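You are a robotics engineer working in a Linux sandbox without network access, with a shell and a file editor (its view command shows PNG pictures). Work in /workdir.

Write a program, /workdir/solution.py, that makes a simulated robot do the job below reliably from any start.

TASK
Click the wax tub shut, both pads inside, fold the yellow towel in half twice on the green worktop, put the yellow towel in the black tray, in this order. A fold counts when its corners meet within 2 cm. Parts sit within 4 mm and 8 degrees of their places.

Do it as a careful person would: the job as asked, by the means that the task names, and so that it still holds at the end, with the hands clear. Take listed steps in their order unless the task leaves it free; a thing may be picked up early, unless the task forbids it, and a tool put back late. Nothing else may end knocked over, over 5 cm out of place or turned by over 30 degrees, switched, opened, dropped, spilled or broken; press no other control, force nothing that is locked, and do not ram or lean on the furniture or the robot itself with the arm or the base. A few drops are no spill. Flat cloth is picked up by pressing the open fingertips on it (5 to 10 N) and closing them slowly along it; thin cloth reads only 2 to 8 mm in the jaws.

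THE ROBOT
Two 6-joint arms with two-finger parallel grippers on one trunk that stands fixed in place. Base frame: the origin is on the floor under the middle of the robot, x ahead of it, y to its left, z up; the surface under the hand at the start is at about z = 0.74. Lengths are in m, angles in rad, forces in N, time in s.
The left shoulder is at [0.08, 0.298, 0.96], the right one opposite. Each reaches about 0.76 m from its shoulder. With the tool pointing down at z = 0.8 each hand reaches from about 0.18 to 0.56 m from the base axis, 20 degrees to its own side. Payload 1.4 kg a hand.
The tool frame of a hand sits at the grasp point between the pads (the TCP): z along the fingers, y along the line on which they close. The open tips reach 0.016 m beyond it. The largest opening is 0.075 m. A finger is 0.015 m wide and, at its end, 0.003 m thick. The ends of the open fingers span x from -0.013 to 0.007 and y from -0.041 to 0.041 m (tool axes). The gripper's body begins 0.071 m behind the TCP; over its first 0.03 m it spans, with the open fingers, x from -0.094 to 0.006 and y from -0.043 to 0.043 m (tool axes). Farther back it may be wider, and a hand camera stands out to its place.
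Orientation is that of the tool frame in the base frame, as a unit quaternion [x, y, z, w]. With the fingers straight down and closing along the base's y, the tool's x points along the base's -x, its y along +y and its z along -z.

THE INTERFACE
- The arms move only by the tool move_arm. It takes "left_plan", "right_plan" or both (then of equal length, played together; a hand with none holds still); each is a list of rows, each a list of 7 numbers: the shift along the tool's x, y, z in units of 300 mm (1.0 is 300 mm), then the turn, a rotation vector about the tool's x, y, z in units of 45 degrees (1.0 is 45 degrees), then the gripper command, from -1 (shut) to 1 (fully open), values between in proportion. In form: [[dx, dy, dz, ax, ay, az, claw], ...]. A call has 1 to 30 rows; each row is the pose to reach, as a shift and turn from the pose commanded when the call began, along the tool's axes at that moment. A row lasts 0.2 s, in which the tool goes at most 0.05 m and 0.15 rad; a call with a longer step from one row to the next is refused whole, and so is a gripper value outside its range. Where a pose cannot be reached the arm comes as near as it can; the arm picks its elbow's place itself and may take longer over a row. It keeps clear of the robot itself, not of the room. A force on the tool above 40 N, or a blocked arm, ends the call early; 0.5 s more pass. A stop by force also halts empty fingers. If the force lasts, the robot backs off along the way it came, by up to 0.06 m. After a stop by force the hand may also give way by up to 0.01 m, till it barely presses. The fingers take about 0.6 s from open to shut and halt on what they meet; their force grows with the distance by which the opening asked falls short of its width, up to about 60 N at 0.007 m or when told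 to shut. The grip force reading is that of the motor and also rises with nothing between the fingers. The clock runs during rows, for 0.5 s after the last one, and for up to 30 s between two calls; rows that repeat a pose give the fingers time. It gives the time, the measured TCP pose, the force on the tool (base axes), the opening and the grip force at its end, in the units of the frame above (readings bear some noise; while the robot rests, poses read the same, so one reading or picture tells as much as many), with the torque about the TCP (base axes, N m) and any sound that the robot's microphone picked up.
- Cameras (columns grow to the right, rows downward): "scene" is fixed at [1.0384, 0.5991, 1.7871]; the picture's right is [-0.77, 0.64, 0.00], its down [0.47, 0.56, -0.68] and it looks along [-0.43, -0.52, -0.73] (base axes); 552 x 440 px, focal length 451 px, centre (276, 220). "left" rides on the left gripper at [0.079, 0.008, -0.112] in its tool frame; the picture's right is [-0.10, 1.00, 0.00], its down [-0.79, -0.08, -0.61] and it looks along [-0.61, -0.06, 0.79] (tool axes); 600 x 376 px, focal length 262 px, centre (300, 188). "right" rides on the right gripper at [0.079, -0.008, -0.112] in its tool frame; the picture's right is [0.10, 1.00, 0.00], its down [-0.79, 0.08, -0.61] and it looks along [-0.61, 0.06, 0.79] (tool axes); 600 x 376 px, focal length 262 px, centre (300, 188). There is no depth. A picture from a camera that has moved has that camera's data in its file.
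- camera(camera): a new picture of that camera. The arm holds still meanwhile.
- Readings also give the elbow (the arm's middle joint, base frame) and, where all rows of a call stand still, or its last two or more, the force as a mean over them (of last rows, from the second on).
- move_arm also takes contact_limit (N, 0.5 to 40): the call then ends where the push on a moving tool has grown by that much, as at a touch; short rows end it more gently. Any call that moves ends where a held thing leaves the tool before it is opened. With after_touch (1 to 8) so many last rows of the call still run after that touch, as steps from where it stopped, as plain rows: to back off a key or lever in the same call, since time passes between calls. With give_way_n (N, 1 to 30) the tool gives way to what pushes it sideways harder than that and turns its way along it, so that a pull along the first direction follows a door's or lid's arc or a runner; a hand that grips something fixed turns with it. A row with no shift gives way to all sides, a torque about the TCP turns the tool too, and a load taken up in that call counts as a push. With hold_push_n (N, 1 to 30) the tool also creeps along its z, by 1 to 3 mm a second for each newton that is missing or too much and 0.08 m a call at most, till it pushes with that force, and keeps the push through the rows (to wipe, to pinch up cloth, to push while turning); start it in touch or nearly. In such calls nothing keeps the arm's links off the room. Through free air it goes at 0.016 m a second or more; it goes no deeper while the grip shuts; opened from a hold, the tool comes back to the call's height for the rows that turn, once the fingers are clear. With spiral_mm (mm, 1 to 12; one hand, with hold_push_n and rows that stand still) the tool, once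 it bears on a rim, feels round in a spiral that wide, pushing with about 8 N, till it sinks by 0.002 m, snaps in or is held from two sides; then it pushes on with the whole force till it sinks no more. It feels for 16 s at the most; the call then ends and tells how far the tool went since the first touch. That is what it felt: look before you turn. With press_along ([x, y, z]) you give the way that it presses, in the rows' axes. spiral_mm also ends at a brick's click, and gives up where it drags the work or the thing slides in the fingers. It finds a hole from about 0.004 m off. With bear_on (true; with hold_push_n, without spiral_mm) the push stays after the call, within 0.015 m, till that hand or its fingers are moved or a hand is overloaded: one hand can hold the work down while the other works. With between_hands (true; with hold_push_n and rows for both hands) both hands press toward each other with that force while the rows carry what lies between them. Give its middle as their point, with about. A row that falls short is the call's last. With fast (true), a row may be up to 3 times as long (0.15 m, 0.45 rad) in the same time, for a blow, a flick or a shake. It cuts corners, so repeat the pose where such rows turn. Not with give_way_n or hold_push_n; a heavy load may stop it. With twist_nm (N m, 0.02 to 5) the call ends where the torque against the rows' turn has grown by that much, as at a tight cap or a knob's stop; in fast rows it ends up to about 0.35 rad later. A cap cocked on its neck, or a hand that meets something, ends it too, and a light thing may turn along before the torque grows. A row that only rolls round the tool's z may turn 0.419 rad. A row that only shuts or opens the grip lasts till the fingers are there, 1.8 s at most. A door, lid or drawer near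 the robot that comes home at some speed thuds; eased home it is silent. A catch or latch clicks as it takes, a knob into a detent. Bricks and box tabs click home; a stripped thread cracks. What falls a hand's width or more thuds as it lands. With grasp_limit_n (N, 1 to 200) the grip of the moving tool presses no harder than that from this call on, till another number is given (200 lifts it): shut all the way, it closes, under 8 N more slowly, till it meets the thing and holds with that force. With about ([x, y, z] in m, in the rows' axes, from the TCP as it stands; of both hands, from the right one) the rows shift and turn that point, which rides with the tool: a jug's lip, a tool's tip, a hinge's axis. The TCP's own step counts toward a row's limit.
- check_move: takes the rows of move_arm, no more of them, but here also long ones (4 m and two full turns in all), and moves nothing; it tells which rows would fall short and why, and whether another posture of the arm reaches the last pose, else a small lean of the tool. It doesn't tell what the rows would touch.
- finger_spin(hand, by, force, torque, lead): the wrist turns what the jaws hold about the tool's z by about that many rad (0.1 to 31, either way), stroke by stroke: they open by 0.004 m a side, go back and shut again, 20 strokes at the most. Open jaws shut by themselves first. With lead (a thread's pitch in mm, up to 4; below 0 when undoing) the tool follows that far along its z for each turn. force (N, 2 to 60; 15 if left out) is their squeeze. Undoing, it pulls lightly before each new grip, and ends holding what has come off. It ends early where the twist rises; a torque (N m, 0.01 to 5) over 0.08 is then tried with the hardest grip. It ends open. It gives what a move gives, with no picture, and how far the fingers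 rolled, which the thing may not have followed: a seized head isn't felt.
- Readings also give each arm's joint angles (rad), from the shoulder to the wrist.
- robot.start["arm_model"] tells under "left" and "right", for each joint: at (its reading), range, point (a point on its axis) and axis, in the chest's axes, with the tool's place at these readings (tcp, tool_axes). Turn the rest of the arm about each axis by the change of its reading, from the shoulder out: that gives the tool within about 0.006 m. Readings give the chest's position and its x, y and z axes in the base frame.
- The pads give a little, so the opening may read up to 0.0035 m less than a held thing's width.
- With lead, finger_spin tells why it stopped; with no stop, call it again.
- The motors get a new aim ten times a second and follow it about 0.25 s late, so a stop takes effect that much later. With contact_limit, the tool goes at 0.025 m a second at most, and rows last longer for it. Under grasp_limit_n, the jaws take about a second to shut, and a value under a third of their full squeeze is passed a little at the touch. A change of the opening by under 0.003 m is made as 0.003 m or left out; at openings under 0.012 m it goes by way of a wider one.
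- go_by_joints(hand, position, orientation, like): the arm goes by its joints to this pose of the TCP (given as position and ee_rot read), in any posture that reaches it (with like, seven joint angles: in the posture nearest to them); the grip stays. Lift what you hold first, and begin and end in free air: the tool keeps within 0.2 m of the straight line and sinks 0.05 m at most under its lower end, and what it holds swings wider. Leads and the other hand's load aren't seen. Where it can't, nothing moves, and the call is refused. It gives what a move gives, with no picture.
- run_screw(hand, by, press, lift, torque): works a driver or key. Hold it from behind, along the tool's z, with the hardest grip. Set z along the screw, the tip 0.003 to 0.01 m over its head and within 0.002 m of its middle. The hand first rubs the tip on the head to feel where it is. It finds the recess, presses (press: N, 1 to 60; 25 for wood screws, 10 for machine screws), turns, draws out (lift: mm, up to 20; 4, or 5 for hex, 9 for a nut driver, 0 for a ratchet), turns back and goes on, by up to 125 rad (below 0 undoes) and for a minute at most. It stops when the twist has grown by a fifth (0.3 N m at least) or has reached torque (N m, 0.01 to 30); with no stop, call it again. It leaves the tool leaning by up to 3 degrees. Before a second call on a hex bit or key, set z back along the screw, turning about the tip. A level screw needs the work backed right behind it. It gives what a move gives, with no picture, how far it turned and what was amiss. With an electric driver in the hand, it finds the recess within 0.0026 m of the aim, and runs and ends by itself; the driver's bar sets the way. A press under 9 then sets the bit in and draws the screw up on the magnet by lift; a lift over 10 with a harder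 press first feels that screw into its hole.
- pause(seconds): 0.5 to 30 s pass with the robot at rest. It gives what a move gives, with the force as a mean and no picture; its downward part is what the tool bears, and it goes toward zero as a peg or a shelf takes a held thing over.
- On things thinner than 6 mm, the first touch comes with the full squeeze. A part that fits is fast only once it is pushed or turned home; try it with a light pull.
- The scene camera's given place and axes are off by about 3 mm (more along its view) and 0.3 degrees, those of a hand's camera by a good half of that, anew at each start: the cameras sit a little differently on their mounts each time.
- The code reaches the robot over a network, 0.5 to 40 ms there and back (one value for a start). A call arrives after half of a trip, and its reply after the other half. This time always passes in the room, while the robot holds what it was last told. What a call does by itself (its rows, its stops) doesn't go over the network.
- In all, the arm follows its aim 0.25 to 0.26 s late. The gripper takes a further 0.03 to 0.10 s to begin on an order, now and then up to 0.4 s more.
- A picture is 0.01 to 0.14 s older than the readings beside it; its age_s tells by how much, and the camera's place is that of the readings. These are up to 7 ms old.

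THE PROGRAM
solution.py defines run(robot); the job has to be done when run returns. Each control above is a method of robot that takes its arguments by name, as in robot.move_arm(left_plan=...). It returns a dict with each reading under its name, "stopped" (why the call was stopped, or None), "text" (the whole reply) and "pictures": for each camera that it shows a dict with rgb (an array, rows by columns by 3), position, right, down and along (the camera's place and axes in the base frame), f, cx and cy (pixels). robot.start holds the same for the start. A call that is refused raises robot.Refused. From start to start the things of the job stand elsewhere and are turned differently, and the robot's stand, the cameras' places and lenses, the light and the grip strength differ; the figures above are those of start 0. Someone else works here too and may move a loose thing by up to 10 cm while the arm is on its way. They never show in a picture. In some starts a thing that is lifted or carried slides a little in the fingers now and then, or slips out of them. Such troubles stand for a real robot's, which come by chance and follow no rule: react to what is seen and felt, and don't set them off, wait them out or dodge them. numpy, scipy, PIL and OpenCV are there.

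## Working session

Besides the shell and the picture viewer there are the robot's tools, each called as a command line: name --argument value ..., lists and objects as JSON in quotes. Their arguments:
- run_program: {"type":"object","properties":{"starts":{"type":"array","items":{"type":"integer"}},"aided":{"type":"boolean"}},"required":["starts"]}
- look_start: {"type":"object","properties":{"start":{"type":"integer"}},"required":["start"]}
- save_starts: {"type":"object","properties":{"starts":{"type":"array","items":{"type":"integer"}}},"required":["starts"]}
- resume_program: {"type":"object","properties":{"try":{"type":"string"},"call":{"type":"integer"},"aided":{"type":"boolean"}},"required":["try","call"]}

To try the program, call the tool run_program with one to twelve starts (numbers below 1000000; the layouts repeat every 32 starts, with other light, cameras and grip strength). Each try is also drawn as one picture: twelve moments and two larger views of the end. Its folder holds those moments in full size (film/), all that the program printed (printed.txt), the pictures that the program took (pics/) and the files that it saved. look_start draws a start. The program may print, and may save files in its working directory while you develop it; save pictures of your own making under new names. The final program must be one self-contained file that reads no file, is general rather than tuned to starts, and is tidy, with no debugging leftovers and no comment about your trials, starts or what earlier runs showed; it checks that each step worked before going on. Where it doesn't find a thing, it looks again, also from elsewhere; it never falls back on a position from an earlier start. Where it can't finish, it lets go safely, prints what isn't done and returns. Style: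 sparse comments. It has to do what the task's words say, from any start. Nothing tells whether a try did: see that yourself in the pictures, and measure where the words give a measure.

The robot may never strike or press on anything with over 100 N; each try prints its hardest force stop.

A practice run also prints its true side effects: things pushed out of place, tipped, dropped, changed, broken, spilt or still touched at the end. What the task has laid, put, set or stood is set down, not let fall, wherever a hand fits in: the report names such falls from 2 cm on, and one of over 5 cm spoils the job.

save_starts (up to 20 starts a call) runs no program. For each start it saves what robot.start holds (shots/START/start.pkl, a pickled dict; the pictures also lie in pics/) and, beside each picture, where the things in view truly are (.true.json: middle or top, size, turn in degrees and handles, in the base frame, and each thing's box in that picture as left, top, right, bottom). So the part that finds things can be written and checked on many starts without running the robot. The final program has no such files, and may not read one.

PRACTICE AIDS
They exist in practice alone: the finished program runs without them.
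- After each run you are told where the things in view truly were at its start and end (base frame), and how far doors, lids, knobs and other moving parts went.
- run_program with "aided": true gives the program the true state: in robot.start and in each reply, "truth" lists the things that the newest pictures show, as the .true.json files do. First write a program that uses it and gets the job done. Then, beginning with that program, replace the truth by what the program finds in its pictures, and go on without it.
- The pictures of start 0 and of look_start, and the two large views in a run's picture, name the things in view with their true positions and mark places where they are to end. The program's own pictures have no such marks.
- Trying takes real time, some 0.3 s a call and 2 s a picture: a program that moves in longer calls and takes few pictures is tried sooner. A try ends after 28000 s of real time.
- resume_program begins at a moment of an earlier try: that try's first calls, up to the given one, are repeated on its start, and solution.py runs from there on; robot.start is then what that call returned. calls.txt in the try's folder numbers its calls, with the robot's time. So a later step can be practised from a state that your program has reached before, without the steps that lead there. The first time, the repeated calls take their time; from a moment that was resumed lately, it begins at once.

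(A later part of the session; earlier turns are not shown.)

```bash
cd /workdir && cat src/b_vision.py && cat src/e_survey.py && cat dev/dbg.py dev/f5.py mk.sh
```

```text
def chroma(rgb):
    f = np.log(np.maximum(rgb, 0) + 8.0)
    return np.stack([f[..., 0] - f[..., 1], f[..., 2] - f[..., 1], f[..., 1]], -1)


def is_colour(kind, tone):
    """tone: log red/green, log blue/green and log brightness, each less that of the worktop."""
    r, b, light = tone[..., 0], tone[..., 1], tone[..., 2]
    if kind == "green":
        return (np.abs(r) < 0.16) & (np.abs(b) < 0.14)
    if kind == "pad":
        return (r > 0.64) & (b < 0.05)
    if kind == "towel":
        return (r > 0.22) & (r < 0.64) & (b < -0.15) & (light > -0.7)
    if kind == "lid":
        return (r > 0.14) & (r < 0.5) & (b > 0.02) & (b < 0.35) & (light > -0.65)
    if kind == "white":
        return is_colour("lid", tone) & (light > 0.15)
    if kind == "tub":
        return (b - r > 0.42) & (b > 0.15)
    return (r > 0.1) & (r < 0.6) & (b > 0.03) & (light < -0.65)


class View:
    """One picture, with its camera's corrected pose."""

    def __init__(self, picture, arm=None, scene_fix=np.zeros(6)):
        self.rgb = picture["rgb"].astype(np.float32)
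        self.f, self.centre = picture["f"], np.array([picture["cx"], picture["cy"]]) - 0.5
        self.arm = arm
        p = np.array(picture["position"], float)
        R = Rotation.from_matrix(np.c_[picture["right"], picture["down"], picture["along"]]).as_matrix()
        if arm:
            hand_p, hand_R, _ = arm.chain(arm.motor)
            self.q, p, R = arm.q, hand_R.T @ (p - hand_p) - TIP, hand_R.T @ R
        self.mount = (p, R)
        self.aim(scene_fix)
        tone = chroma(cv2.GaussianBlur(self.rgb, (0, 0), 0.8))
        greenish = tone[(tone[..., 0] < -0.08) & (tone[..., 1] < -0.05) & (tone[..., 2] > 3.9)]
        self.green = np.median(greenish, 0) if len(greenish) > 300 else np.array([-0.3, -0.2, 4.8])
        self.tone = tone - self.green

    def aim(self, scene_fix):
        p, R = self.mount
        if self.arm:
            hand_p, hand_R, _ = self.arm.fk(self.q)
            self.p, self.R = hand_p + hand_R @ p, hand_R @ R
        else:
            self.p, self.R = p + scene_fix[:3], rot(scene_fix[3:]) @ R

    def pixel(self, points):
        d = (np.asarray(points) - self.p) @ self.R
        return self.centre + self.f * d[..., :2] / np.maximum(d[..., 2:], 1e-3)

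    def ray(self, pixels):
        d = (np.asarray(pixels, float) - self.centre) / self.f
        return np.concatenate([d, np.ones_like(d[..., :1])], -1) @ self.R.T

    def place(self, pixels, z):
        d = self.ray(pixels)
        return self.p + d * (z - self.p[2]) / np.minimum(d[..., 2:], -1e-3)

    def mask(self, kind):
        return is_colour(kind, self.tone).astype(np.uint8)

    def towel_mask(self):
        """Yellow patches within the arms' range; wood is redder and darker."""
        mask = cv2.morphologyEx(self.mask("towel"), cv2.MORPH_OPEN, np.ones((3, 3), np.uint8))
        count, labels, stats, middles = cv2.connectedComponentsWithStats(mask)
        keep = np.zeros(count, np.uint8)
        for i in range(1, count):
            if stats[i, cv2.CC_STAT_AREA] > 200:
                x, y, _ = self.place(middles[i], TABLE)
                r, b, light = np.median(self.tone[labels == i], 0)
                keep[i] = 0.1 < x < 0.8 and abs(y) < 0.65 and b < -0.27 and light > -0.25 and r < 0.58
        return keep[labels]

    def edges(self, pixels, normals, reach, accept):
        """The strongest colour step along each normal whose two sides pass accept(inner, outer)."""
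        t = np.arange(-reach - 3, reach + 3.01, 0.5)
        side = np.c_[-normals[:, 1], normals[:, 0]]
        profile = 0
        for k in (-1, 0, 1):
            uv = (pixels[:, None] + t[None, :, None] * normals[:, None] + k * side[:, None]).astype(np.float32)
            profile = profile + cv2.remap(self.rgb, uv[..., 0], uv[..., 1], cv2.INTER_LINEAR,
                                          borderMode=cv2.BORDER_REPLICATE) / 3
        m = np.arange(6, len(t) - 6)
        inner = (profile[:, m - 3] + profile[:, m - 4] + profile[:, m - 5]) / 3
        outer = (profile[:, m + 3] + profile[:, m + 4] + profile[:, m + 5]) / 3
        size = np.linalg.norm(outer - inner, axis=2) + 1e-6
        change = (outer - inner) / size[..., None]
        strength = ((profile[:, m + 1] - profile[:, m - 1]) * change).sum(2)
        strength *= accept(chroma(inner) - self.green, chroma(outer) - self.green)
        i, k = np.arange(len(pixels)), strength.argmax(1)
        around = profile[i[:, None], m[k][:, None] + np.arange(-4, 5)] - inner[i, k][:, None]
        share = np.clip((around * change[i, k][:, None]).sum(2) / size[i, k][:, None], 0, 1)
        found = pixels + (t[m[k]] + 0.5 * (4.5 - share.sum(1)))[:, None] * normals
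        inside = np.all((found > 3) & (found < np.array(self.rgb.shape[1::-1]) - 4), axis=1)
        return found, (strength[i, k] > 2) & inside

    def border(self, mask, accept, reach=2):
        """Sub-pixel points on a mask's outline, and their outward normals."""
        lines = [c[:, 0] for c in cv2.findContours(mask, cv2.RETR_EXTERNAL, cv2.CHAIN_APPROX_NONE)[0]]
        if not lines:
            return np.zeros((0, 2)), np.zeros((0, 2))
        along = np.vstack([np.roll(c, -3, 0) - np.roll(c, 3, 0) for c in lines]).astype(float)
        normals = np.c_[-along[:, 1], along[:, 0]] / np.maximum(np.linalg.norm(along, axis=1), 1e-6)[:, None]
        found, good = self.edges(np.vstack(lines).astype(float), normals, reach, accept)
        return found[good], normals[good]

    def towel_border(self, z=CLOTH):
        """Places where the towel meets the worktop, and their outward normals."""
        found, normals = self.border(self.towel_mask(), lambda a, b: is_colour("towel", a) & is_colour("green", b))
        places = self.place(found, z)
        out = np.cross(self.place(found + np.c_[-normals[:, 1], normals[:, 0]], z) - places, UP)
        out *= np.sign((out * (self.place(found + normals, z) - places)).sum(1))[:, None]
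        return places, out / np.maximum(np.linalg.norm(out, axis=1), 1e-9)[:, None]


def fit_line(points, normal, scale):
    """Robust line n . p = d through points, starting from a normal."""
    d = np.median(points @ normal)
    for width in (4, 3, 2, 1, 1):
        weight = 1 / (1 + ((points @ normal - d) / (scale * width)) ** 2) ** 2
        middle = np.average(points, 0, weight)
        spread = ((points - middle) * weight[:, None]).T @ (points - middle)
        best = np.linalg.eigh(spread[:2, :2])[1][:, 0]
        normal = at(best * np.sign(best @ normal[:2]), 0)
        d = middle @ normal
    return normal, d


def find_corner(border, guess, normals, span=0.07, slack=0.025):
    """The corner near guess whose two edges face along normals; also the edges' true normals."""
    places, out = border
    for _ in range(2):
        lines = []
        for n, other in (normals, normals[::-1]):
            offset = places - guess
            near = (out @ n > 0.85) & (np.abs(offset @ n) < slack) & (offset @ other < slack) & (offset @ other > -span)
            if near.sum() < 6 or np.ptp(places[near] @ other) < 0.012:
                return None
            lines.append(fit_line(places[near], n, 0.001))
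        normals = [line[0] for line in lines]
        if abs(normals[0] @ normals[1]) > 0.5:
            return None
        guess = at(np.linalg.solve(np.array(normals)[:, :2], [line[1] for line in lines]), places[0, 2])
        slack = 0.008
    return guess, normals


def edge_line(border, point, normal, half=0.06, slack=0.03):
    """The stretch of outline near a point that faces along normal: its point abreast of that one, and its normal."""
    places, out = border
    along = np.cross(UP, normal)
    for slack in (slack, 0.006):
        offset = places - point
        near = (out @ normal > 0.85) & (np.abs(offset @ normal) < slack) & (np.abs(offset @ along) < half)
        if near.sum() < 10 or np.ptp(places[near] @ along) < 0.015:
            return None
        found, d = fit_line(places[near], normal, 0.001)
        point = point + normal * (d - point @ found) / (normal @ found)
    return point, found


def towel_corners(view, z=CLOTH):
    """Near left, near right, far right and far left corner."""
    border = view.towel_border(z)
    places = border[0]
    places = places[(places[:, 0] > 0.1) & (places[:, 0] < 1.0) & (np.abs(places[:, 1]) < 0.7)]
    if len(places) < 60:
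        return None
    middle, size, angle = cv2.minAreaRect((places[:, :2] * 1000).astype(np.float32))
    box = np.c_[cv2.boxPoints((middle, size, angle)) / 1000, np.full(4, z)]
    yaw = (np.radians(angle) + np.pi / 4) % (np.pi / 2) - np.pi / 4
    ahead, left = way(yaw), way(yaw + np.pi / 2)
    corners = []
    for a, b in ((-ahead, left), (-ahead, -left), (ahead, -left), (ahead, left)):
        guess = box[np.argmax(box @ (a + b))]
        found = find_corner(border, guess, [a, b], span=0.12)
        corners.append(found[0] if found else guess)
    return np.array(corners)


def towel_axes(corners):
    left = unit(at(corners[0] + corners[3] - corners[1] - corners[2], 0))
    return np.cross(left, UP), left


def worktop_edge(view):
    """The x of the worktop's near edge."""
    labels, stats = cv2.connectedComponentsWithStats(cv2.erode(view.mask("green"), np.ones((3, 3), np.uint8)))[1:3]
    v, u = np.nonzero(labels == 1 + np.argmax(stats[1:, cv2.CC_STAT_AREA]))
    return np.percentile(view.place(np.c_[u, v], TABLE)[:, 0], 0.3) - 0.005


def gaps(kind, foot, frame, origin, rays):
    """By how much each ray misses a round thing; zero on its silhouette."""
    o, d = (origin - foot) @ frame, rays @ frame
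    slope = d[..., :2] / np.minimum(d[..., 2:], -1e-3)
    nearest = o[2] - (slope @ o[:2]) / np.maximum((slope ** 2).sum(-1), 1e-9)
    return np.min([np.linalg.norm(o[:2] + slope * (np.clip(nearest, low, high) - o[2])[..., None], axis=-1) - radius
                   for radius, low, high in SHAPES[kind]], axis=0)


def silhouette(view, kind, foot, frame=np.eye(3)):
    mask = np.zeros(view.rgb.shape[:2], np.uint8)
    ring = np.array([way(a) for a in np.linspace(0, 2 * np.pi, 48)])
    for radius, low, high in SHAPES[kind]:
        points = foot + np.vstack([ring * radius + UP * low, ring * radius + UP * high]) @ frame.T
        if np.all((points - view.p) @ view.R[:, 2] > 0.03):
            cv2.fillConvexPoly(mask, cv2.convexHull((view.pixel(points) * 16).astype(np.int32)), 1, shift=4)
    return mask


def fit_round(view, kind, foot, frame=np.eye(3), height=1e-4, reach=8, close=False):
    """Fits a round thing's foot, whose height may be off by so much. Returns it and the share of its outline seen."""
    def accept(inner, outer):
        if kind == "mouth":
            return (outer[..., 1] - outer[..., 0] > 0.4) & (inner[..., 1] - inner[..., 0] < outer[..., 1] - outer[..., 0] - 0.15)
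        ground = is_colour("green", outer) | is_colour("towel", outer)
        if kind == "tub" and not close:
            return ground & ~is_colour("green", inner) & ~is_colour("towel", inner) & ~is_colour("pad", inner)
        if kind != "tub" and close:
            ground = (~is_colour(kind, outer) | (outer[..., 2] < inner[..., 2] - 0.2)) & ~is_colour("dark", outer)
        return ground & is_colour(kind, inner)

    guess, share = foot, 0.0
    for reach in (reach, reach // 2, 2):
        mask = silhouette(view, kind, foot, frame)
        rays = view.ray(view.border(mask, accept, reach)[0])
        if len(rays) < 12:
            return foot, 0.0
        pixel = norm(foot - view.p) / view.f

        def misfit(x):
            return np.r_[gaps(kind, x, frame, view.p, rays) / pixel, (x - guess) @ frame[:, 2] / height]

        fit = least_squares(misfit, foot, loss=robust(len(rays), reach / 4), x_scale=1e-3)
        foot = fit.x
        share = (np.abs(fit.fun[:-1]) < 1.2).sum() / (3.2 * np.sqrt(mask.sum()))
    return foot, share


def robust(count, scale):
    """Cauchy loss on the first count residuals, squares on the rest."""
    def loss(z):
        k = np.where(np.arange(len(z)) < count, 1 / scale ** 2, 1e-9)
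        return np.array([np.log1p(k * z) / k, 1 / (1 + k * z), -k / (1 + k * z) ** 2])
    return loss


def find_round(view, kind):
    """The feet of all such things that stand in plain view, the clearest first."""
    mask = cv2.morphologyEx(view.mask("white" if kind == "lid" else kind), cv2.MORPH_OPEN, np.ones((2, 2), np.uint8))
    if kind == "tub":
        mask = cv2.morphologyEx(mask, cv2.MORPH_CLOSE, np.ones((5, 5), np.uint8))
    stats, middles = cv2.connectedComponentsWithStats(mask)[2:]
    found = []
    for i in 1 + np.flatnonzero(stats[1:, cv2.CC_STAT_AREA] > 15):
        foot = at(view.place(middles[i], TABLE + 0.6 * SHAPES[kind][0][2]), TABLE)
        if not (0.1 < foot[0] < 1.0 and abs(foot[1]) < 0.75):
            continue
        area = silhouette(view, kind, foot).sum()
        if (0.06 if kind == "tub" else 0.25) * area < stats[i, cv2.CC_STAT_AREA] < 2.3 * area:
            foot, share = fit_round(view, kind, foot, reach=int(np.clip(0.35 * np.sqrt(area), 4, 24)))
            found.append((share, foot))
    feet = []
    for share, foot in sorted(found, key=lambda item: -item[0]):
        if share > 0.35 and all(norm(foot - other) > 0.035 for other in feet):
            feet.append(foot)
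    return feet


def filling(view, tub):
    """The height of the topmost pad's face in the open tub (0 without one), and how well a level pad fits the view."""
    v, u = np.nonzero(silhouette(view, "mouth", tub))
    orange = view.mask("pad")[v, u] > 0
    fits = [(1 - orange.mean(), 0.0)]
    for z in np.arange(0.037, 0.071, 0.002):
        places = view.place(np.c_[u, v], tub[2] + z)[:, :2] - tub[:2]
        for shift in [np.zeros(2)] + [0.0017 * way(a)[:2] for a in np.arange(8) * np.pi / 4]:
            fits.append((np.mean((np.linalg.norm(places - shift, axis=1) < 0.0228) == orange), z))
    return max(fits)[::-1]


def calibrate(rig, views, corners):
    """Fits the arms' joint offsets and the scene camera's pose so that all views agree on where things lie."""
    spread = np.array([0.007, 0.007, 0.009, 0.06, 0.03, 0.03, 0.0025, 0.0025, 0.0025])
    marks = [("corner", corner) for corner in corners]
    marks += [(kind, foot) for kind in KINDS for foot in find_round(views[0], kind)]
    prior = np.r_[spread, spread, [0.004] * 3, [0.006] * 3, np.full(2 * len(marks), 0.1)]
    upright = np.array([0.0, 0.25, 1.6, 1.3, 1.57, 0.0])

    def apply(x):
        for arm, part in zip(rig.arms, (x[:9], x[9:18])):
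            arm.offsets = part[:6]
            arm.shift = part[6:] + arm.chain(upright)[0] - arm.chain(upright + part[:6])[0]
        rig.scene_fix = x[18:24]
        for view in views:
            view.aim(rig.scene_fix)
        return np.array([place for _, place in marks]) + np.c_[x[24:].reshape(-1, 2), np.zeros(len(marks))]

    def misfit(x):
        places = apply(x)
        return np.concatenate([(view.pixel(places[i]) - pixel) * weight for view, i, pixel, weight in seen] + [x / prior])

    x = np.zeros(len(prior))
    for slack in (0.06, 0.02, 0.012):
        places, seen = apply(x), []
        ahead, left = unit(places[3] - places[0]), unit(places[0] - places[1])
        for view in views:
            border = view.towel_border()
            for i, normals in enumerate(([-ahead, left], [-ahead, -left], [ahead, -left], [ahead, left])):
                found = find_corner(border, places[i], normals, 0.06 + slack, slack)
                if found:
                    blur = np.hypot(0.5, 0.002 * view.f / norm(found[0] - view.p))
                    seen.append((view, i, view.pixel(found[0]), 1 / blur))
            for kind in KINDS if slack < 0.05 else ():
                for foot in find_round(view, kind):
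                    seen += [(view, i, view.pixel(foot), 1.5) for i in range(4, len(marks))
                             if marks[i][0] == kind and norm(foot - places[i]) < slack]
        x = least_squares(misfit, x, loss=robust(2 * len(seen), slack * 150), x_scale=prior, max_nfev=15).x
    errors = np.linalg.norm(misfit(x)[:2 * len(seen)].reshape(-1, 2), axis=1)
    return [sum(view.arm is arm and error < 2.5 for (view, *_), error in zip(seen, errors)) for arm in rig.arms], apply(x)


def find_tray(view):
    """The middle of the dark square that lies on the worktop, and its turn."""
    mask = cv2.morphologyEx(view.mask("dark"), cv2.MORPH_OPEN, np.ones((3, 3), np.uint8))
    count, labels, stats, _ = cv2.connectedComponentsWithStats(mask)
    for i in 1 + np.flatnonzero(stats[1:, cv2.CC_STAT_AREA] > 1500):
        found, _ = view.border((labels == i).astype(np.uint8), lambda a, b: is_colour("green", b) & (a[..., 2] < -0.5))
        if len(found) > 100:
            middle, size, angle = cv2.minAreaRect((view.place(found, TABLE + 0.02)[:, :2] * 1000).astype(np.float32))
            if min(size) > 250 and max(size) < 330:
                return at(np.array(middle) / 1000, TABLE), (np.radians(angle) + np.pi / 4) % (np.pi / 2) - np.pi / 4
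    return None


def survey(rig):
    """Views the worktop from several poses of each hand and calibrates the arms. Returns the round things."""
    pictures = rig.robot.start["pictures"]
    scene = View(pictures["scene"])
    corners = towel_corners(scene)
    views = [scene] + [View(pictures[arm.name], arm) for arm in rig.arms]
    for ahead, aside, z, turn in ((0.02, 0.0, 0.97, 0.4), (0.1, 0.03, 0.9, 1.4), (0.0, 0.03, 0.87, -0.1)):
        goals = {}
        for arm, corner in zip(rig.arms, corners):
            p, R = at(corner + [ahead, arm.side * aside, 0], z), facing(-arm.side * turn)
            p[0] = max(p[0], 0.28)
            while not arm.bend(p, R) and p[0] > 0.28:
                p = p + 0.02 * unit(at(arm.base - p, 0))
            goals[arm] = [(p, R)]
        rig.move(goals, step=0.04, hold=2, opening=0.0)
        views += [rig.look(arm) for arm in rig.arms]
    counts, places = calibrate(rig, views, corners)
    debug('calibrated', counts, [np.degrees(a.offsets).round(1) for a in rig.arms], mm(places[:4, :2]).tolist())
    return views


import pickle, time
np.set_printoptions(precision=4, suppress=True, linewidth=200)
LOG = []
RIG = []
def mm(v): return np.round(np.asarray(v) * 1000, 1)
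def debug(*a):
    with open('debug.txt', 'a') as f: print('%6.1f' % (RIG[0].reply['clock'] if RIG else 0), *a, file=f)
_take, _look, _play = Rig.take, Rig.look, Rig.play
def take(self, reply):
    RIG[:] = [self]
    _take(self, reply)
    self.truth = reply.get('truth')
    LOG.append(('move', {k: v for k, v in reply.items() if k != 'pictures'}))
    if reply['stopped']: debug('STOP', reply['stopped'])
    extra = [l for l in reply['text'].split('\n') if not l.startswith(('left_', 'right_', 'clock', 'chest', 'left joints', 'right joints', 'stopped'))]
    if extra: debug('TEXT', extra)
def play(self, plans, **o):
    q0 = {a.name: a.motor for a in plans}
    r = _play(self, plans, **o)
    LOG.append(('play', {a.name: dict(q0=q0[a.name], cmd=np.array([x[0] for x in p]), q=a.motor, force=a.force) for a, p in plans.items()}, r))
    return r
def look(self, arm=None):
    name = arm.name if arm else 'scene'
    r = self.robot.camera(camera=name)
    self.truth = r.get('truth')
    v = View(r['pictures'][name], arm, self.scene_fix)
    LOG.append(('pic', name, r['pictures'][name], dict(p=v.p, R=v.R, hand=arm and (arm.p, arm.R, arm.width), fix=[(a.offsets, a.shift) for a in self.arms], scene_fix=self.scene_fix), r.get('truth'), self.reply['clock']))
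    return v
Rig.take, Rig.look, Rig.play = take, look, play
def truth(rig, name):
    return [t for t in getattr(rig, 'truth', None) or [] if t['name'] == name]
def true_foot(rig, kind, near):
    T = truth(rig, {'pad': 'wax pad', 'tub': 'wax tub', 'lid': 'tub lid'}[kind])
    if not T: return ''
    t = min(T, key=lambda t: norm(np.array(t['centre']) - near))
    return 'TRUE %s tilt %s' % (mm([*t['centre'][:2], t['foot_top_z'][0]]), t['tilt'])
def show(rig, tag='', arms=None):
    s = tag
    for a in arms or rig.arms[:1]:
        s += ' | %s tip %s F %s w %.1f g %.0f' % (a.name[0], mm(a.p), a.force.round(1), a.width * 1000, rig.reply[a.name + '_grip_force'])
    debug(s)
def tw(rig, tag=''):
    t = truth(rig, 'yellow towel')
    if t:
        C = np.array(t[0]['own_corners']); debug('   TOWEL', tag, (C * 1000).round().astype(int).tolist(), t[0]['top_z'], t[0]['lies_open']); return C
def save():
    pickle.dump(LOG, open('log.pkl', 'wb'))

LAYOUTS = [[0.304, 0.104, 0.693, -0.206], [0.344, 0.162, 0.754, -0.119], [0.322, 0.102, 0.712, -0.206], [0.281, -0.003, 0.699, -0.273], [0.281, 0.003, 0.673, -0.303], [0.25, 0.155, 0.652, -0.137], [0.381, 0.1, 0.781, -0.196], [0.272, 0.014, 0.674, -0.278], [0.32, 0.005, 0.708, -0.306], [0.3, 0.155, 0.704, -0.135], [0.315, 0.097, 0.684, -0.236], [0.306, 0.124, 0.7, -0.179], [0.289, 0.209, 0.671, -0.109], [0.38, 0.248, 0.725, -0.111], [0.256, 0.057, 0.663, -0.228], [0.287, -0.008, 0.699, -0.286], [0.258, 0.206, 0.635, -0.119], [0.351, 0.201, 0.728, -0.124], [0.271, 0.052, 0.661, -0.257], [0.394, 0.059, 0.796, -0.234], [0.264, 0.123, 0.653, -0.187], [0.256, 0.098, 0.659, -0.193], [0.233, 0.148, 0.631, -0.151], [0.313, 0.134, 0.731, -0.135], [0.25, 0.113, 0.647, -0.186], [0.319, 0.12, 0.715, -0.181], [0.254, 0.202, 0.652, -0.095], [0.297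, -0.015, 0.724, -0.269], [0.223, 0.053, 0.649, -0.204], [0.27, 0.229, 0.666, -0.072], [0.264, 0.147, 0.664, -0.148], [0.361, 0.144, 0.757, -0.157]]
def which(robot):
    C = towel_corners(View(robot.start['pictures']['scene']))
    return int(np.argmin(np.linalg.norm(np.array(LAYOUTS) - np.r_[C[0, :2], C[2, :2]], axis=1)))
class Counted:
    def __init__(self, robot, n=0): self.r, self.n, self.start, self.Refused = robot, n, robot.start, robot.Refused
    def __getattr__(self, name):
        def call(**k):
            self.n += name != 'check_move'
            return getattr(self.r, name)(**k)
        return call
def mark(rig, name, **state):
    robot, rig.robot = rig.robot, None
    pickle.dump(dict(n=robot.n, rig={k: v for k, v in rig.__dict__.items() if k not in ('left', 'right', 'arms')}, arms=[a.__dict__ for a in rig.arms], state=state), open('state_%s.pkl' % name, 'wb'))
    rig.robot = robot
    debug('MARK', name, robot.n)
def restore(robot, path):
    S = pickle.load(open(path, 'rb'))
    rig = Rig.__new__(Rig); rig.__dict__.update(S['rig'])
    rig.arms = rig.left, rig.right = Arm.__new__(Arm), Arm.__new__(Arm)
    for a, d in zip(rig.arms, S['arms']): a.__dict__.update(d)
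    rig.robot = Counted(robot, S['n']); RIG[:] = [rig]
    return rig, S['state']
def shots(rig, tag, arms=None, scene=True):
    show(rig, tag, arms or rig.arms)
    for a in arms or rig.arms: rig.look(a)
    if scene: rig.look()
    return tw(rig, tag)
def variant():
    L = open('/workdir/dev/queue.txt').read().strip().split('\n')
    open('/workdir/dev/queue.txt', 'w').write('\n'.join(L[1:] + L[:1]))
    debug('VARIANT', L[0])
    return eval('dict(%s)' % L[0])

P = {}
def run(robot):
    rig = Rig(Counted(robot))
    try:
        survey(rig)
        towel = Towel(rig, 0.356)
        towel.first_fold(0); mark(rig, 'folded')
        towel.second_fold(0); mark(rig, 'folded2')
        towel.stow(0)
    except (Again, Trouble) as e:
        debug('AGAIN', e); shots(rig, 'end')
    finally:
        save()
#!/bin/sh
cd /workdir; cat src/a_core.py src/b_vision.py dev/dbg.py "$@" > solution.py; python3 -m py_compile solution.py; date
```

```bash
cd /workdir && cat src/c_tub.py; cat dev/cr.py dev/two.py dev/g.sh dev/f4.py dev/e7.py; ls runs | tail -12
```

```text
def hand_points(opening):
    """A rough shell of the fingers, the gripper's body and the camera, from the fingertips in tool axes."""
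    points = [(x, side * (opening / 2 + y), -0.076 * t)
              for t in np.linspace(0, 1, 8) for side in (-1, 1)
              for x, y in ((0.008 - 0.016 * t, 0.0), (-0.012 - 0.06 * t, 0.0), (-0.03 * t, 0.004 + 0.036 * t))]
    points += [(x, y, -0.087) for x in (-0.096, -0.06, -0.03, 0.004) for y in (-0.06, -0.03, 0, 0.03, 0.06)]
    points += [(0.077 + x, y, -0.128 + z) for x in (-0.02, 0.02) for y in (-0.025, 0, 0.025) for z in (-0.02, 0.02)]
    return np.array(points)


def clearance(p, R, opening, things):
    """The least distance between the hand and round things, given as (kind, foot)."""
    points = p + hand_points(opening) @ R.T
    least = 1.0
    for kind, foot in things:
        radius, _, top = SHAPES[kind][0]
        across = np.linalg.norm(points[:, :2] - foot[:2], axis=1) - radius - 0.002
        least = min(least, np.maximum(across, points[:, 2] - foot[2] - top - 0.004).min())
    return least


def hides(view, tub, foot):
    """Whether a place is seen within the tub's outline, as its label and contents are."""
    u, v = view.pixel(foot + UP * 0.008).round().astype(int)
    mask = silhouette(view, "tub", tub)
    return 0 <= v < mask.shape[0] and 0 <= u < mask.shape[1] and bool(mask[v, u])


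class Tub:
    """The left hand puts the pads into the tub and presses the lid on."""

    TILTS = np.radians([0, 5, -5, 10, -10, 15, -15, 20, -20, 25, -25, 30, 35, 40, 45])

    def __init__(self, rig):
        self.rig, self.arm = rig, rig.left
        self.things = []
        self.tilt = 0.0
        self.level = TABLE
        self.carried = None

    def others(self, foot):
        return [(kind, other) for kind, other in self.things if norm(other[:2] - foot[:2]) > 0.02]

    def known(self, kind):
        return [foot for name, foot in self.things if name == kind]

    def note(self, view, kinds=KINDS):
        """Updates the list of things by a view; what it should show but doesn't is struck off."""
        bare = view.mask("green") | view.mask("towel")
        for kind in kinds:
            feet = find_round(view, kind)
            if kind != "tub":
                feet = [foot for foot in feet if not any(hides(view, tub, foot) for tub in self.known("tub"))]
            for foot in self.known(kind):
                shape = silhouette(view, kind, foot) > 0
                gone = shape.sum() > 30 and bare[shape].mean() > 0.6
                if not gone and all(norm(foot - new) > 0.035 for new in feet):
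                    feet.append(foot)
            self.things = [item for item in self.things if item[0] != kind]
            self.things += [(kind, foot) for foot in feet[:2 if kind == "pad" else 1]]

    def look(self, arm=None):
        view = self.rig.look(arm)
        self.note(view, [kind for kind in KINDS[::-1] if not (self.carried and self.carried[0] == kind)])
        return view

    def postures(self, p, tilts):
        """The orientations in which the hand gets to p and the air above it: upright, clear and unstretched ones first."""
        options, arm, others = [], self.arm, self.others(p)
        for turn in np.radians([0, 20, -20, 40, -40, 60, -60, 80, -80, 100, -100]):
            for tilt in tilts:
                R = facing(arm.bearing(p) + turn, tilt)
                room = min(clearance(p, R, OPEN, others), 0.015)
                if room > -0.004 and (p - 0.13 * R[:, 2])[0] > 0.23:
                    options.append((0.002 * abs(turn) + 0.02 * abs(tilt) - room, False, tilt, R))
        while options:
            options.sort(key=lambda option: -option[0])
            cost, rated, tilt, R = options.pop()
            if not rated:
                bend = arm.bend(p, R)
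                options += [(cost + 0.012 * max(0.95 - bend, 0), True, tilt, R)] if bend else []
            elif self.rig.allows(arm, [(at(p, max(CARRY, p[2] + 0.04)), R), (p, R)]):
                yield R, tilt

    def travel(self, p, R, **options):
        arm = self.arm
        high = max(CARRY, p[2])
        path = [(at(arm.p, high), arm.R)] if arm.p[2] < high - 0.015 else []
        return self.rig.move({arm: path + [(at(p, high), R)] + ([(p, R)] if p[2] < high else [])}, **options)

    def nearest(self, kind, p):
        """The nearest thing of a kind; if none is known, it is sought from several places."""
        for place in (None, (0.3, 0.3), (0.42, 0.15), (0.38, 0.48), (0.26, 0.1), (0.26, 0.5), (0.47, 0.3)):
            if self.known(kind):
                return min(self.known(kind), key=lambda foot: norm(foot[:2] - p[:2]))
            if place:
                self.travel(at(place, 0.95), facing(self.arm.bearing(place), 0.3 * (place[0] > 0.35)), hold=2)
                self.look(self.arm)
            self.look()
        raise Trouble(f"the {kind} can't be found")

    def hover(self, kind, foot, tilts):
        """Goes above a thing, following it if it is moved. Returns its foot, the hand's orientation and the view."""
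        rig, arm = self.rig, self.arm
        for _ in range(8):
            R, self.tilt = next(self.postures(foot + UP * RIM * (kind == "tub"), tilts), (None, self.tilt))
            if R is None:
                raise Again(f"the {kind} is out of reach")
            p = at(foot, CARRY)
            if self.carried:
                # The camera has to see past what is carried.
                beyond = p + np.cross(R[:, 1], UP) * np.clip(0.03 - 0.09 * self.tilt, 0, 0.04)
                p = next((q for q in (beyond, (p + beyond) / 2) if rig.allows(arm, [(q, R)])), p)
            self.travel(p, R, opening=arm.opening if self.carried else OPEN, hold=2)
            view = self.look(arm)
            if self.carried:
                self.held(view)
            now, share = fit_round(view, kind, foot, height=1e-4 if self.carried else 0.004, reach=14)
            if share > 0.25 and norm(now[:2] - foot[:2]) < 0.012:
                return now, R, view
            self.look()
            foot = at(self.nearest(kind, foot), foot[2])
        raise Again(f"the {kind} isn't where it was seen")

    def held(self, view):
        """Where the carried thing's foot lies; it may have slid in the jaws."""
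        arm = self.arm
        kind, offset, frame = self.carried
        if abs(arm.width - 2 * SHAPES[kind][0][0]) < 0.005:
            for reach in (4, 14):
                foot, share = fit_round(view, kind, arm.p + arm.R @ offset, arm.R @ frame, 0.004, reach, close=True)
                debug('held', kind, mm(foot), round(share, 2), mm(arm.R.T @ (foot - arm.p)), true_foot(self.rig, kind, foot))
                if share > 0.62:
                    self.carried = (kind, arm.R.T @ (foot - arm.p), frame)
                    return foot
        raise Again(f"the {kind} has slipped")

    def pick(self, kind, foot, tilts):
        """Feels for the worktop round a thing, rises a little and takes it."""
        rig, arm = self.rig, self.arm
        foot, R, _ = self.hover(kind, foot, tilts)
        # A tilted finger's lowest corner lies beside its middle.
        lowest = UP * 0.005 * abs(np.sin(self.tilt))
        for height, step, slack in ((0.036, 0.03, 0.009), (0.026, 0.004, 0.003)):
            if clearance(foot, R, OPEN, self.others(foot)) < -0.006:
                raise Again("something is in the way")
            rig.move({arm: [(foot + UP * height + lowest, R)]}, step=step)
            now, share = fit_round(self.look(arm), kind, foot, height=0.004, reach=12)
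            debug('pick', kind, mm(foot), mm(now), round(share, 2), true_foot(rig, kind, now), 'tilt', self.tilt)
            if share < 0.3 or norm(now[:2] - foot[:2]) > slack:
                raise Again(f"the {kind} has moved")
            foot = now
        rig.move({arm: [(foot - UP * 0.004 + lowest, R)]}, step=0.008)
        floor = arm.p[2] - lowest[2]
        show(rig, 'floor %.1f' % mm(floor - foot[2]))
        if floor > foot[2] + 0.012:
            raise Again("a finger has landed on something")
        floor = min(floor, foot[2] + 0.007)
        grasp = at(foot, floor + GRIP_HEIGHT[kind]) + lowest * (kind == "lid")
        rig.move({arm: [(grasp, R)]}, step=0.004)
        rig.settle({arm: grasp}, across=0.002, height=0.0018)
        show(rig, 'settled %s' % mm(arm.p - grasp))
        self.carried = (kind, arm.R.T @ (at(foot, foot[2]) - arm.p), arm.R.T)
        rig.grip([arm], 0.0, grasp_limit_n=SQUEEZE[kind])
        self.things = self.others(foot)
        rig.move({arm: [(arm.p + UP * 0.025, R)]}, step=0.012)
        self.held(rig.look(arm))

    def let_go(self, opening=OPEN):
        self.rig.grip([self.arm], opening, rows=1)
        self.carried = None
        self.rig.move({self.arm: [(at(self.arm.p, max(CARRY, self.arm.p[2] + 0.03)), self.arm.R)]}, step=0.015)

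    def set_down(self):
        """Puts what the hand still holds on a bare place that it can reach at any tilt."""
        rig, arm = self.rig, self.arm
        if not self.carried or arm.width < 0.01:
            return self.let_go()
        scene = self.look()
        green = scene.mask("green")
        ring = np.array([way(a) * r for a in np.arange(12) * np.pi / 6 for r in (0.015, 0.045)])
        places = [np.array([x, y, TABLE]) for x in np.arange(0.3, 0.53, 0.025) for y in np.arange(0.1, 0.56, 0.025)]
        for place in sorted(places, key=lambda p: norm(p[:2] - (0.38, 0.33))):
            u, v = np.clip(scene.pixel(place + ring).round().astype(int), 0, np.array(green.shape[::-1]) - 1).T
            if green[v, u].all() and all(norm(place - foot) > 0.085 for _, foot in self.things):
                R = next(self.postures(place, [self.tilt]), (None,))[0]
                if R is not None:
                    self.travel(place + UP * 0.03, R)
                    rig.move({arm: [(place, R)]}, step=0.006)
                    self.things.append((self.carried[0], place))
                    return self.let_go()
        raise Trouble("there is no bare place to set a thing down")

    def fetch(self, kind):
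        """Takes a thing at a tilt that also suits the tub; if there is none, it is moved to a better place first."""
        mouth = self.nearest("tub", self.arm.p) + UP * RIM
        foot = self.nearest(kind, mouth)
        tried = set()
        for _, tilt in self.postures(foot, self.TILTS[np.abs(self.TILTS - self.tilt) < np.radians(16)]):
            if tilt not in tried and any(self.postures(mouth, [tilt])):
                return self.pick(kind, foot, [tilt])
            tried.add(tilt)
        self.pick(kind, foot, self.TILTS)
        raise Again(f"the {kind} needs another grip")

    def inspect(self):
        """Looks into the tub with the empty hand, and presses a cocked pad down. Returns the number of pads in it."""
        rig, arm = self.rig, self.arm
        for _ in range(3):
            tub, R, view = self.hover("tub", self.nearest("tub", arm.p), self.TILTS)
            tub, share = fit_round(view, "mouth", tub, height=0.004, reach=5)
            top, fit = filling(view, tub)
            debug('inspect', mm(tub), round(share, 2), true_foot(rig, 'tub', tub), mm(top), round(fit, 2), [t['foot_top_z'] + [t['tilt']] for t in truth(rig, 'wax pad')])
            self.level = tub[2]
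            if share > 0.7 and fit > 0.85 and top < 0.068:
                return int(top > 0.03) + int(top > 0.053)
            rig.move({arm: [(tub + UP * (RIM + 0.025), R)]}, opening=0.0, hold=3)
            rig.move({arm: [(tub + UP * (RIM - 0.008), R)]}, step=0.006)
            self.let_go(0.0)
        raise Trouble("a pad is stuck in the tub's mouth")

    def enter(self, depth):
        """Lowers the carried thing onto the tub, to a depth below the rim. Returns how deep it has got."""
        rig, arm = self.rig, self.arm
        for _ in range(5):
            tub, R, view = self.hover("tub", at(self.nearest("tub", arm.p), self.level), [self.tilt])
            mouth, share = fit_round(view, "mouth", tub, height=0.002, reach=6)
            mouth = mouth if share > 0.4 else tub
            tub = fit_round(view, "tub", mouth, reach=4)[0]
            debug('align', mm(tub), mm(mouth), round(share, 2), true_foot(rig, 'tub', tub), 'tilt', self.tilt)
            mouth = mouth + UP * (RIM + 0.001)
            above = mouth + UP * 0.016 - R @ self.carried[1]
            rig.move({arm: [(above + UP * 0.008, R), (above, R)]}, step=0.012)
            view = rig.look(arm)
            self.held(view)
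            now, share = fit_round(view, "tub", tub, reach=6)
            debug('align2', mm(now), round(share, 2), true_foot(rig, 'tub', tub), 'bare', bare_share(view, tub, self))
            if share > 0.2 and norm(now - tub) < 0.004:
                mouth += now - tub
                break
            if bare_share(view, tub, self) < 0.03:
                break
            self.look(arm)
        else:
            raise Again("the tub keeps moving")
        rig.settle({arm: mouth + UP * 0.006 - arm.R @ self.carried[1]}, across=0.003, height=0.0025)
        for _ in range(2):
            # The shoulder alone does the lowering, on an arc that is aimed at the mouth.
            arc = arm.fk(arm.q)[2][:3, 1]
            gap = (arm.p + arm.R @ self.carried[1] - mouth)[2]
            rig.settle({arm: mouth + arc * gap / arc[2] - arm.R @ self.carried[1]}, across=0.0006, height=0.01, tries=4)
        debug('align3', mm(self.held(rig.look(arm)) - mouth), true_foot(rig, 'tub', tub))
        rig.creep({arm: arm.motor + np.eye(6)[1] * ((gap + 0.003) / -arc[2] + arm.lag(arm.q))})
        debug('align4', mm(self.held(rig.look(arm)) - mouth), true_foot(rig, 'tub', tub))
        rig.settle({arm: mouth - UP * depth - arm.R @ self.carried[1]}, across=0.002, height=0.002, tries=3)
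        show(rig, 'entered'); debug(true_foot(rig, 'tub', tub))
        return (mouth - self.held(rig.look(arm)))[2]

    def insert_pad(self):
        for _ in range(3):
            if self.enter(0.006) > 0.0015:
                return self.let_go(0.056)
        raise Again("the pad doesn't go in")

    def cap(self):
        """Seats the lid and presses harder and harder till it snaps."""
        rig, arm = self.rig, self.arm
        for _ in range(3):
            if self.enter(0.01) > 0.005:
                rig.heard = ""
                for force in (8, 14, 20, 26, 32):
                    rig.play({arm: [(rig.bearing_on(arm, -force * UP), 0.0)] * 2})
                    show(rig, 'press %d' % force)
                    if "snap" in rig.heard or "click" in rig.heard:
                        rig.play({arm: [(arm.motor, 0.0)] * 2})
                        return self.let_go()
        raise Again("the lid doesn't snap on")

    def is_shut(self):
        view = self.rig.look(self.arm)
        tub = at(self.known("tub")[0], self.level)
        lid, share = fit_round(view, "lid", tub + UP * 0.052, height=0.004, reach=12, close=True)
        debug('shut', mm(lid - tub), share, true_foot(self.rig, 'lid', tub), true_foot(self.rig, 'tub', tub))
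        return share > 0.6 and abs(lid[2] - tub[2] - 0.052) < 0.006

    def close(self):
        why = ""
        for _ in range(14):
            try:
                if self.inspect() < 2:
                    self.fetch("pad")
                    self.insert_pad()
                else:
                    self.fetch("lid")
                    self.cap()
                    if not self.is_shut():
                        raise Trouble("the lid doesn't sit on the tub")
                    return
            except Again as again:
                why = str(again)
                debug('AGAIN', why)
                self.set_down()
                self.look()
        raise Trouble(why)


def bare_share(view, tub, self):
    return float((view.mask("green") | view.mask("towel"))[silhouette(view, "tub", tub) > 0].mean())
import sys,glob,re
import numpy as np
tags=sys.argv[2] if len(sys.argv)>2 else 'FOLD1|FOLD2|STOWED'
for d in sorted(glob.glob('/workdir/runs/%s_*'%sys.argv[1])):
    print('==',d.split('/')[-1]); ov=[]
    for l in open(d+'/debug.txt'):
        if re.search('AGAIN|STOP|VARIANT',l): print('  ',l[:100].strip())
        m=re.search(r'overhang (\w)\w+ (\S+) radius (\S+)',l)
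        if m: ov.append('%s%.0f@%.0f'%(m[1],float(m[2]),float(m[3])))
        if ' shut |' in l: ov.append('w'+'/'.join(re.findall(r' w (\S+)',l)))
        m=re.search(r'length (\S+)',l)
        if m: ov.append('len'+m[1])
        m=re.search(r'TOWEL (%s) (\[\[.*\]\]) (\S+) (\S+)'%tags,l)
        if m:
            A,B,C,D=np.array(eval(m[2]))
            if np.linalg.norm(C-D)>200: s='A-D %s B-C %s'%(A-D,B-C); mx=max(np.linalg.norm((A-D)[:2]),np.linalg.norm((B-C)[:2]))
            else: s='B%s A%s D%s C@%s'%(B-C,A-C,D-C,C); mx=max(np.linalg.norm((p-q)[:2]) for p in (A,B,C,D) for q in (A,B,C,D))
            print('  %6s max %2.0f %s top %s'%(m[1],mx,re.sub(r'\s+',' ',s),m[3]),' '.join(ov)); ov=[]
    p=open(d+'/printed.txt').read().strip()
    if p: print('   PRINTED',p[-200:])
import sys,subprocess
from PIL import Image
ims=[]
for a in sys.argv[1:]:
    subprocess.run('python3 /workdir/dev/sheet.py '+a,shell=True); ims.append(Image.open('/workdir/dev/v.png').copy())
c=Image.new('RGB',(max(i.width for i in ims),sum(i.height for i in ims))); y=0
for i in ims: c.paste(i,(0,y)); y+=i.height
c.save('/workdir/dev/v.png')
#!/bin/sh
# usage: g.sh RUN regex [width]
for d in /workdir/runs/$1_*; do echo == $(basename $d); grep -E "$2" $d/debug.txt | cut -c1-${3:-170}; tail -3 $d/printed.txt | cut -c1-200; done

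P = {}
def run(robot):
    rig, _ = restore(robot, '/workdir/runs/018_start20/state_folded2.pkl'); P.update(variant())
    try:
        Towel(rig).stow()
    finally:
        save()
def run(robot):
    rig = Rig(robot)
    try:
        views = survey(rig); tw(rig)
        tub = Tub(rig)
        for v in views:
            if v.arm is not rig.right: tub.note(v, KINDS[::-1])
        debug(tub.things)
        rig.move({rig.right: [(np.array([0.3, -0.3, 0.9]), facing(0))]})
        tub.close()
    finally:
        save()
018_start20
019_start20
020_start20
021_start20
022_start20
023_start20
024_start1
024_start12
024_start19
024_start22
024_start26
024_start4
```

```bash
cd /workdir && cat dev/sheet.py; ls runs/024_start12/pics | tail -30; cat runs/024_start12/debug.txt | cut -c1-220 | tail -50
```

```text
import sys,glob
from PIL import Image, ImageDraw
run,cam,cols,scale=sys.argv[1],sys.argv[2],int(sys.argv[3]),float(sys.argv[4])
fs=sorted(glob.glob(f'/workdir/runs/{run}/pics/*_{cam}.png'),key=lambda f:int(f.split('/')[-1].split('_')[0]))
sel=sys.argv[5] if len(sys.argv)>5 else ':'
fs=eval(f'fs[{sel}]') if ':' in sel else [fs[i] for i in eval('['+sel+']')]
box=eval(sys.argv[6]) if len(sys.argv)>6 else None
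ims=[Image.open(f) for f in fs]
if box: ims=[i.crop(box) for i in ims]
w,h=int(ims[0].width*scale),int(ims[0].height*scale)
im=Image.new('RGB',(w*cols,h*((len(ims)+cols-1)//cols)))
for k,(i,f) in enumerate(zip(ims,fs)):
    i=i.resize((w,h),Image.BICUBIC); ImageDraw.Draw(i).text((3,3),f.split('/')[-1],fill=(255,0,255)); im.paste(i,((k%cols)*w,(k//cols)*h))
im.save('/workdir/dev/v.png'); print(len(fs),im.size)
110_right.json
110_right.png
114_right.json
114_right.png
116_right.json
116_right.png
118_right.json
118_right.png
119_scene.json
119_scene.png
121_right.json
121_right.png
122_scene.json
122_scene.png
124_right.json
124_right.png
125_scene.json
125_scene.png
127_right.json
127_right.png
128_scene.json
128_scene.png
130_right.json
130_right.png
131_scene.json
131_scene.png
133_right.json
133_right.png
134_scene.json
134_scene.png
  66.9 overhang left -5.6 radius 154.9 far [471.5 206.1 744.5] fold [291.  184.7 747. ] skew -0.7
  66.9 overhang right 7.7 radius 115.5 far [ 505.2 -115.2  744.5] fold [ 331.3 -135.9  747. ] skew 1.0
  66.9 laid | l tip [445.7 201.9 763.1] F [-3.3  0.5  0.2] w 3.1 g 58 | r tip [ 441.7 -122.8  758.2] F [-4.3 -1.9  2.1] w 3.5 g 58
  66.9    TOWEL laid [[447, 212, 760], [444, -135, 761], [505, -129, 745], [471, 226, 744]] 0.774 0.51
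  68.3 open | l tip [445.9 201.8 763.2] F [-0.1  0.3  0.1] w 35.3 g 0 | r tip [ 441.8 -122.8  758.2] F [ 0.2  0.6 -0.4] w 34.7 g 0
  68.3    TOWEL open [[456, 208, 779], [436, -108, 789], [505, -129, 745], [471, 226, 744]] 0.789 0.51
  71.5 FOLD1 | l tip [450.1 200.7 840.4] F [ 4.1 -1.1  0. ] w 35.3 g 0 | r tip [ 441.6 -125.   839.3] F [ 3.4  0.8 -0.7] w 34.7 g 0
  71.5    TOWEL FOLD1 [[479, 216, 749], [503, -133, 751], [505, -130, 744], [471, 226, 744]] 0.757 0.52
  71.5 MARK folded 57
  75.4 find [[293.8, 211.6], [330.8, -144.6], [512.5, -131.8], [477.3, 227.9]]
  75.4    TOWEL  [[479, 216, 749], [503, -133, 751], [505, -130, 744], [471, 226, 744]] 0.757 0.52
  78.0 approach left [392.8 219.3 748. ] [397.7 219.8 748. ]
  79.4 approach left [397.7 219.8 748. ] [397.7 219.8 748. ]
  85.6 pressed | l tip [393.8 205.6 744.9] F [ 1.2 -0.9  9.7] w 44.2 g 0
  85.6    TOWEL pressed [[479, 216, 748], [503, -133, 751], [505, -130, 744], [471, 226, 744]] 0.757 0.52
  96.1 shut | l tip [393.6 197.  745.9] F [ 1.4 -0.3  4.1] w 5.9 g 43
  97.5 lift | l tip [393.7 196.9 779.5] F [-1.   0.8 -1.9] w 5.7 g 42
  97.5    TOWEL lift [[475, 217, 794], [504, -123, 751], [506, -120, 744], [455, 232, 768]] 0.802 0.49
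 101.2 far [507.5 -82.1 748. ] (array([ 0.511 , -0.0941,  0.748 ]), [array([ 0.0808, -0.9967,  0.    ]), array([0.9934, 0.1146, 0.    ])])
 101.2    TOWEL far [[475, 136, 890], [502, -89, 751], [504, -86, 744], [450, 155, 879]] 0.902 0.34
 104.7 overhang left 0.2 radius 140.0 far [426.2 -99.4 749. ] fold [411.7  78.9 757. ] skew 3.4
 104.7 laid | l tip [418.  -59.4 767.4] F [-4.3  4.2  2.2] w 5.7 g 42
 104.7    TOWEL laid [[497, -58, 792], [502, -90, 751], [504, -86, 744], [472, -20, 781]] 0.794 0.25
 106.1 open | l tip [420.2 -61.5 767.6] F [ 2.3 -2.2  0.4] w 54.7 g 0
 106.1    TOWEL open [[503, -94, 760], [501, -88, 750], [503, -85, 744], [495, -87, 775]] 0.791 0.25
 108.5 FOLD2 | l tip [418.5 -40.5 857.7] F [ 3.9 -3.3  0.1] w 54.7 g 0
 108.5    TOWEL FOLD2 [[505, -94, 758], [501, -88, 750], [503, -85, 744], [499, -89, 763]] 0.773 0.26
 108.5 MARK folded2 83
 111.8 find [[310.4, 63.4], [329.7, -112.3], [514.8, -91.9], [499.1, 91.2]]
 111.8    TOWEL  [[505, -94, 758], [501, -88, 750], [503, -85, 744], [499, -89, 763]] 0.773 0.26
 115.2 approach right [436.1 -99.6 756. ] [ 425.  -102.8  756. ]
 116.6 approach right [ 425.  -102.8  756. ] [ 425.1 -102.9  756. ]
 123.3 pressed | r tip [420.7 -83.6 746.9] F [-0.2 -0.6  8.6] w 55.4 g 0
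 123.3    TOWEL pressed [[504, -94, 758], [501, -88, 750], [503, -85, 744], [499, -89, 763]] 0.773 0.26
 134.4 shut | r tip [419.1 -78.4 748.9] F [4.2 0.3 4.3] w 12.6 g 52
 134.4 length 146.0 (array([0.4085, 0.0673, 0.765 ]), array([-0.1043,  0.9945,  0.    ]))
 135.7 lift | r tip [417.7 -78.7 778.2] F [-0.8 -0.7 -1.9] w 12.2 g 50
 135.7    TOWEL lift [[499, -101, 797], [490, -105, 767], [495, -98, 760], [494, -85, 814]] 0.814 0.24
 138.9 hang | r tip [412.9  -6.9 958.3] F [-0.8 -1.  -2.9] w 12.0 g 50
 138.9    TOWEL hang [[484, -29, 995], [483, -35, 968], [486, -33, 950], [481, -11, 1002]] 1.002 0.1
 142.3 over | r tip [ 416.7 -219.2  958. ] F [-4.6  0.  -2.5] w 11.5 g 46
 142.3    TOWEL over [[489, -250, 988], [483, -252, 963], [486, -251, 944], [489, -227, 997]] 0.997 0.1
 145.8 mid | r tip [ 415.5 -322.8  860.3] F [-0.4  0.5  1.5] w 11.5 g 46
 145.8    TOWEL mid [[491, -352, 885], [472, -366, 852], [473, -365, 833], [489, -330, 898]] 0.898 0.16
 148.4 down | r tip [ 414.  -343.   772.7] F [ 0.5 -0.9  3.6] w 11.5 g 46
 148.4    TOWEL down [[492, -373, 795], [466, -383, 758], [439, -393, 756], [489, -353, 811]] 0.811 0.2
 150.3 open | r tip [ 413.6 -343.6  772.8] F [ 0.9 -0.6  0.1] w 50.0 g 0
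 150.3    TOWEL open [[493, -377, 773], [472, -372, 752], [443, -384, 752], [488, -369, 788]] 0.803 0.21
 152.7 STOWED | r tip [ 412.5 -344.   878. ] F [-0.9  1.  -1.2] w 50.0 g 0
 152.7    TOWEL STOWED [[494, -381, 764], [472, -373, 749], [443, -385, 747], [491, -374, 770]] 0.795 0.22
```

```bash
cd /workdir && python3 dev/two.py "024_start12 scene 3 2.5 '-6:' '(110,60,310,220)'" "024_start12 right 3 0.83 '-6:'"
```

```text
6 (1500, 800)
6 (1494, 624)
```

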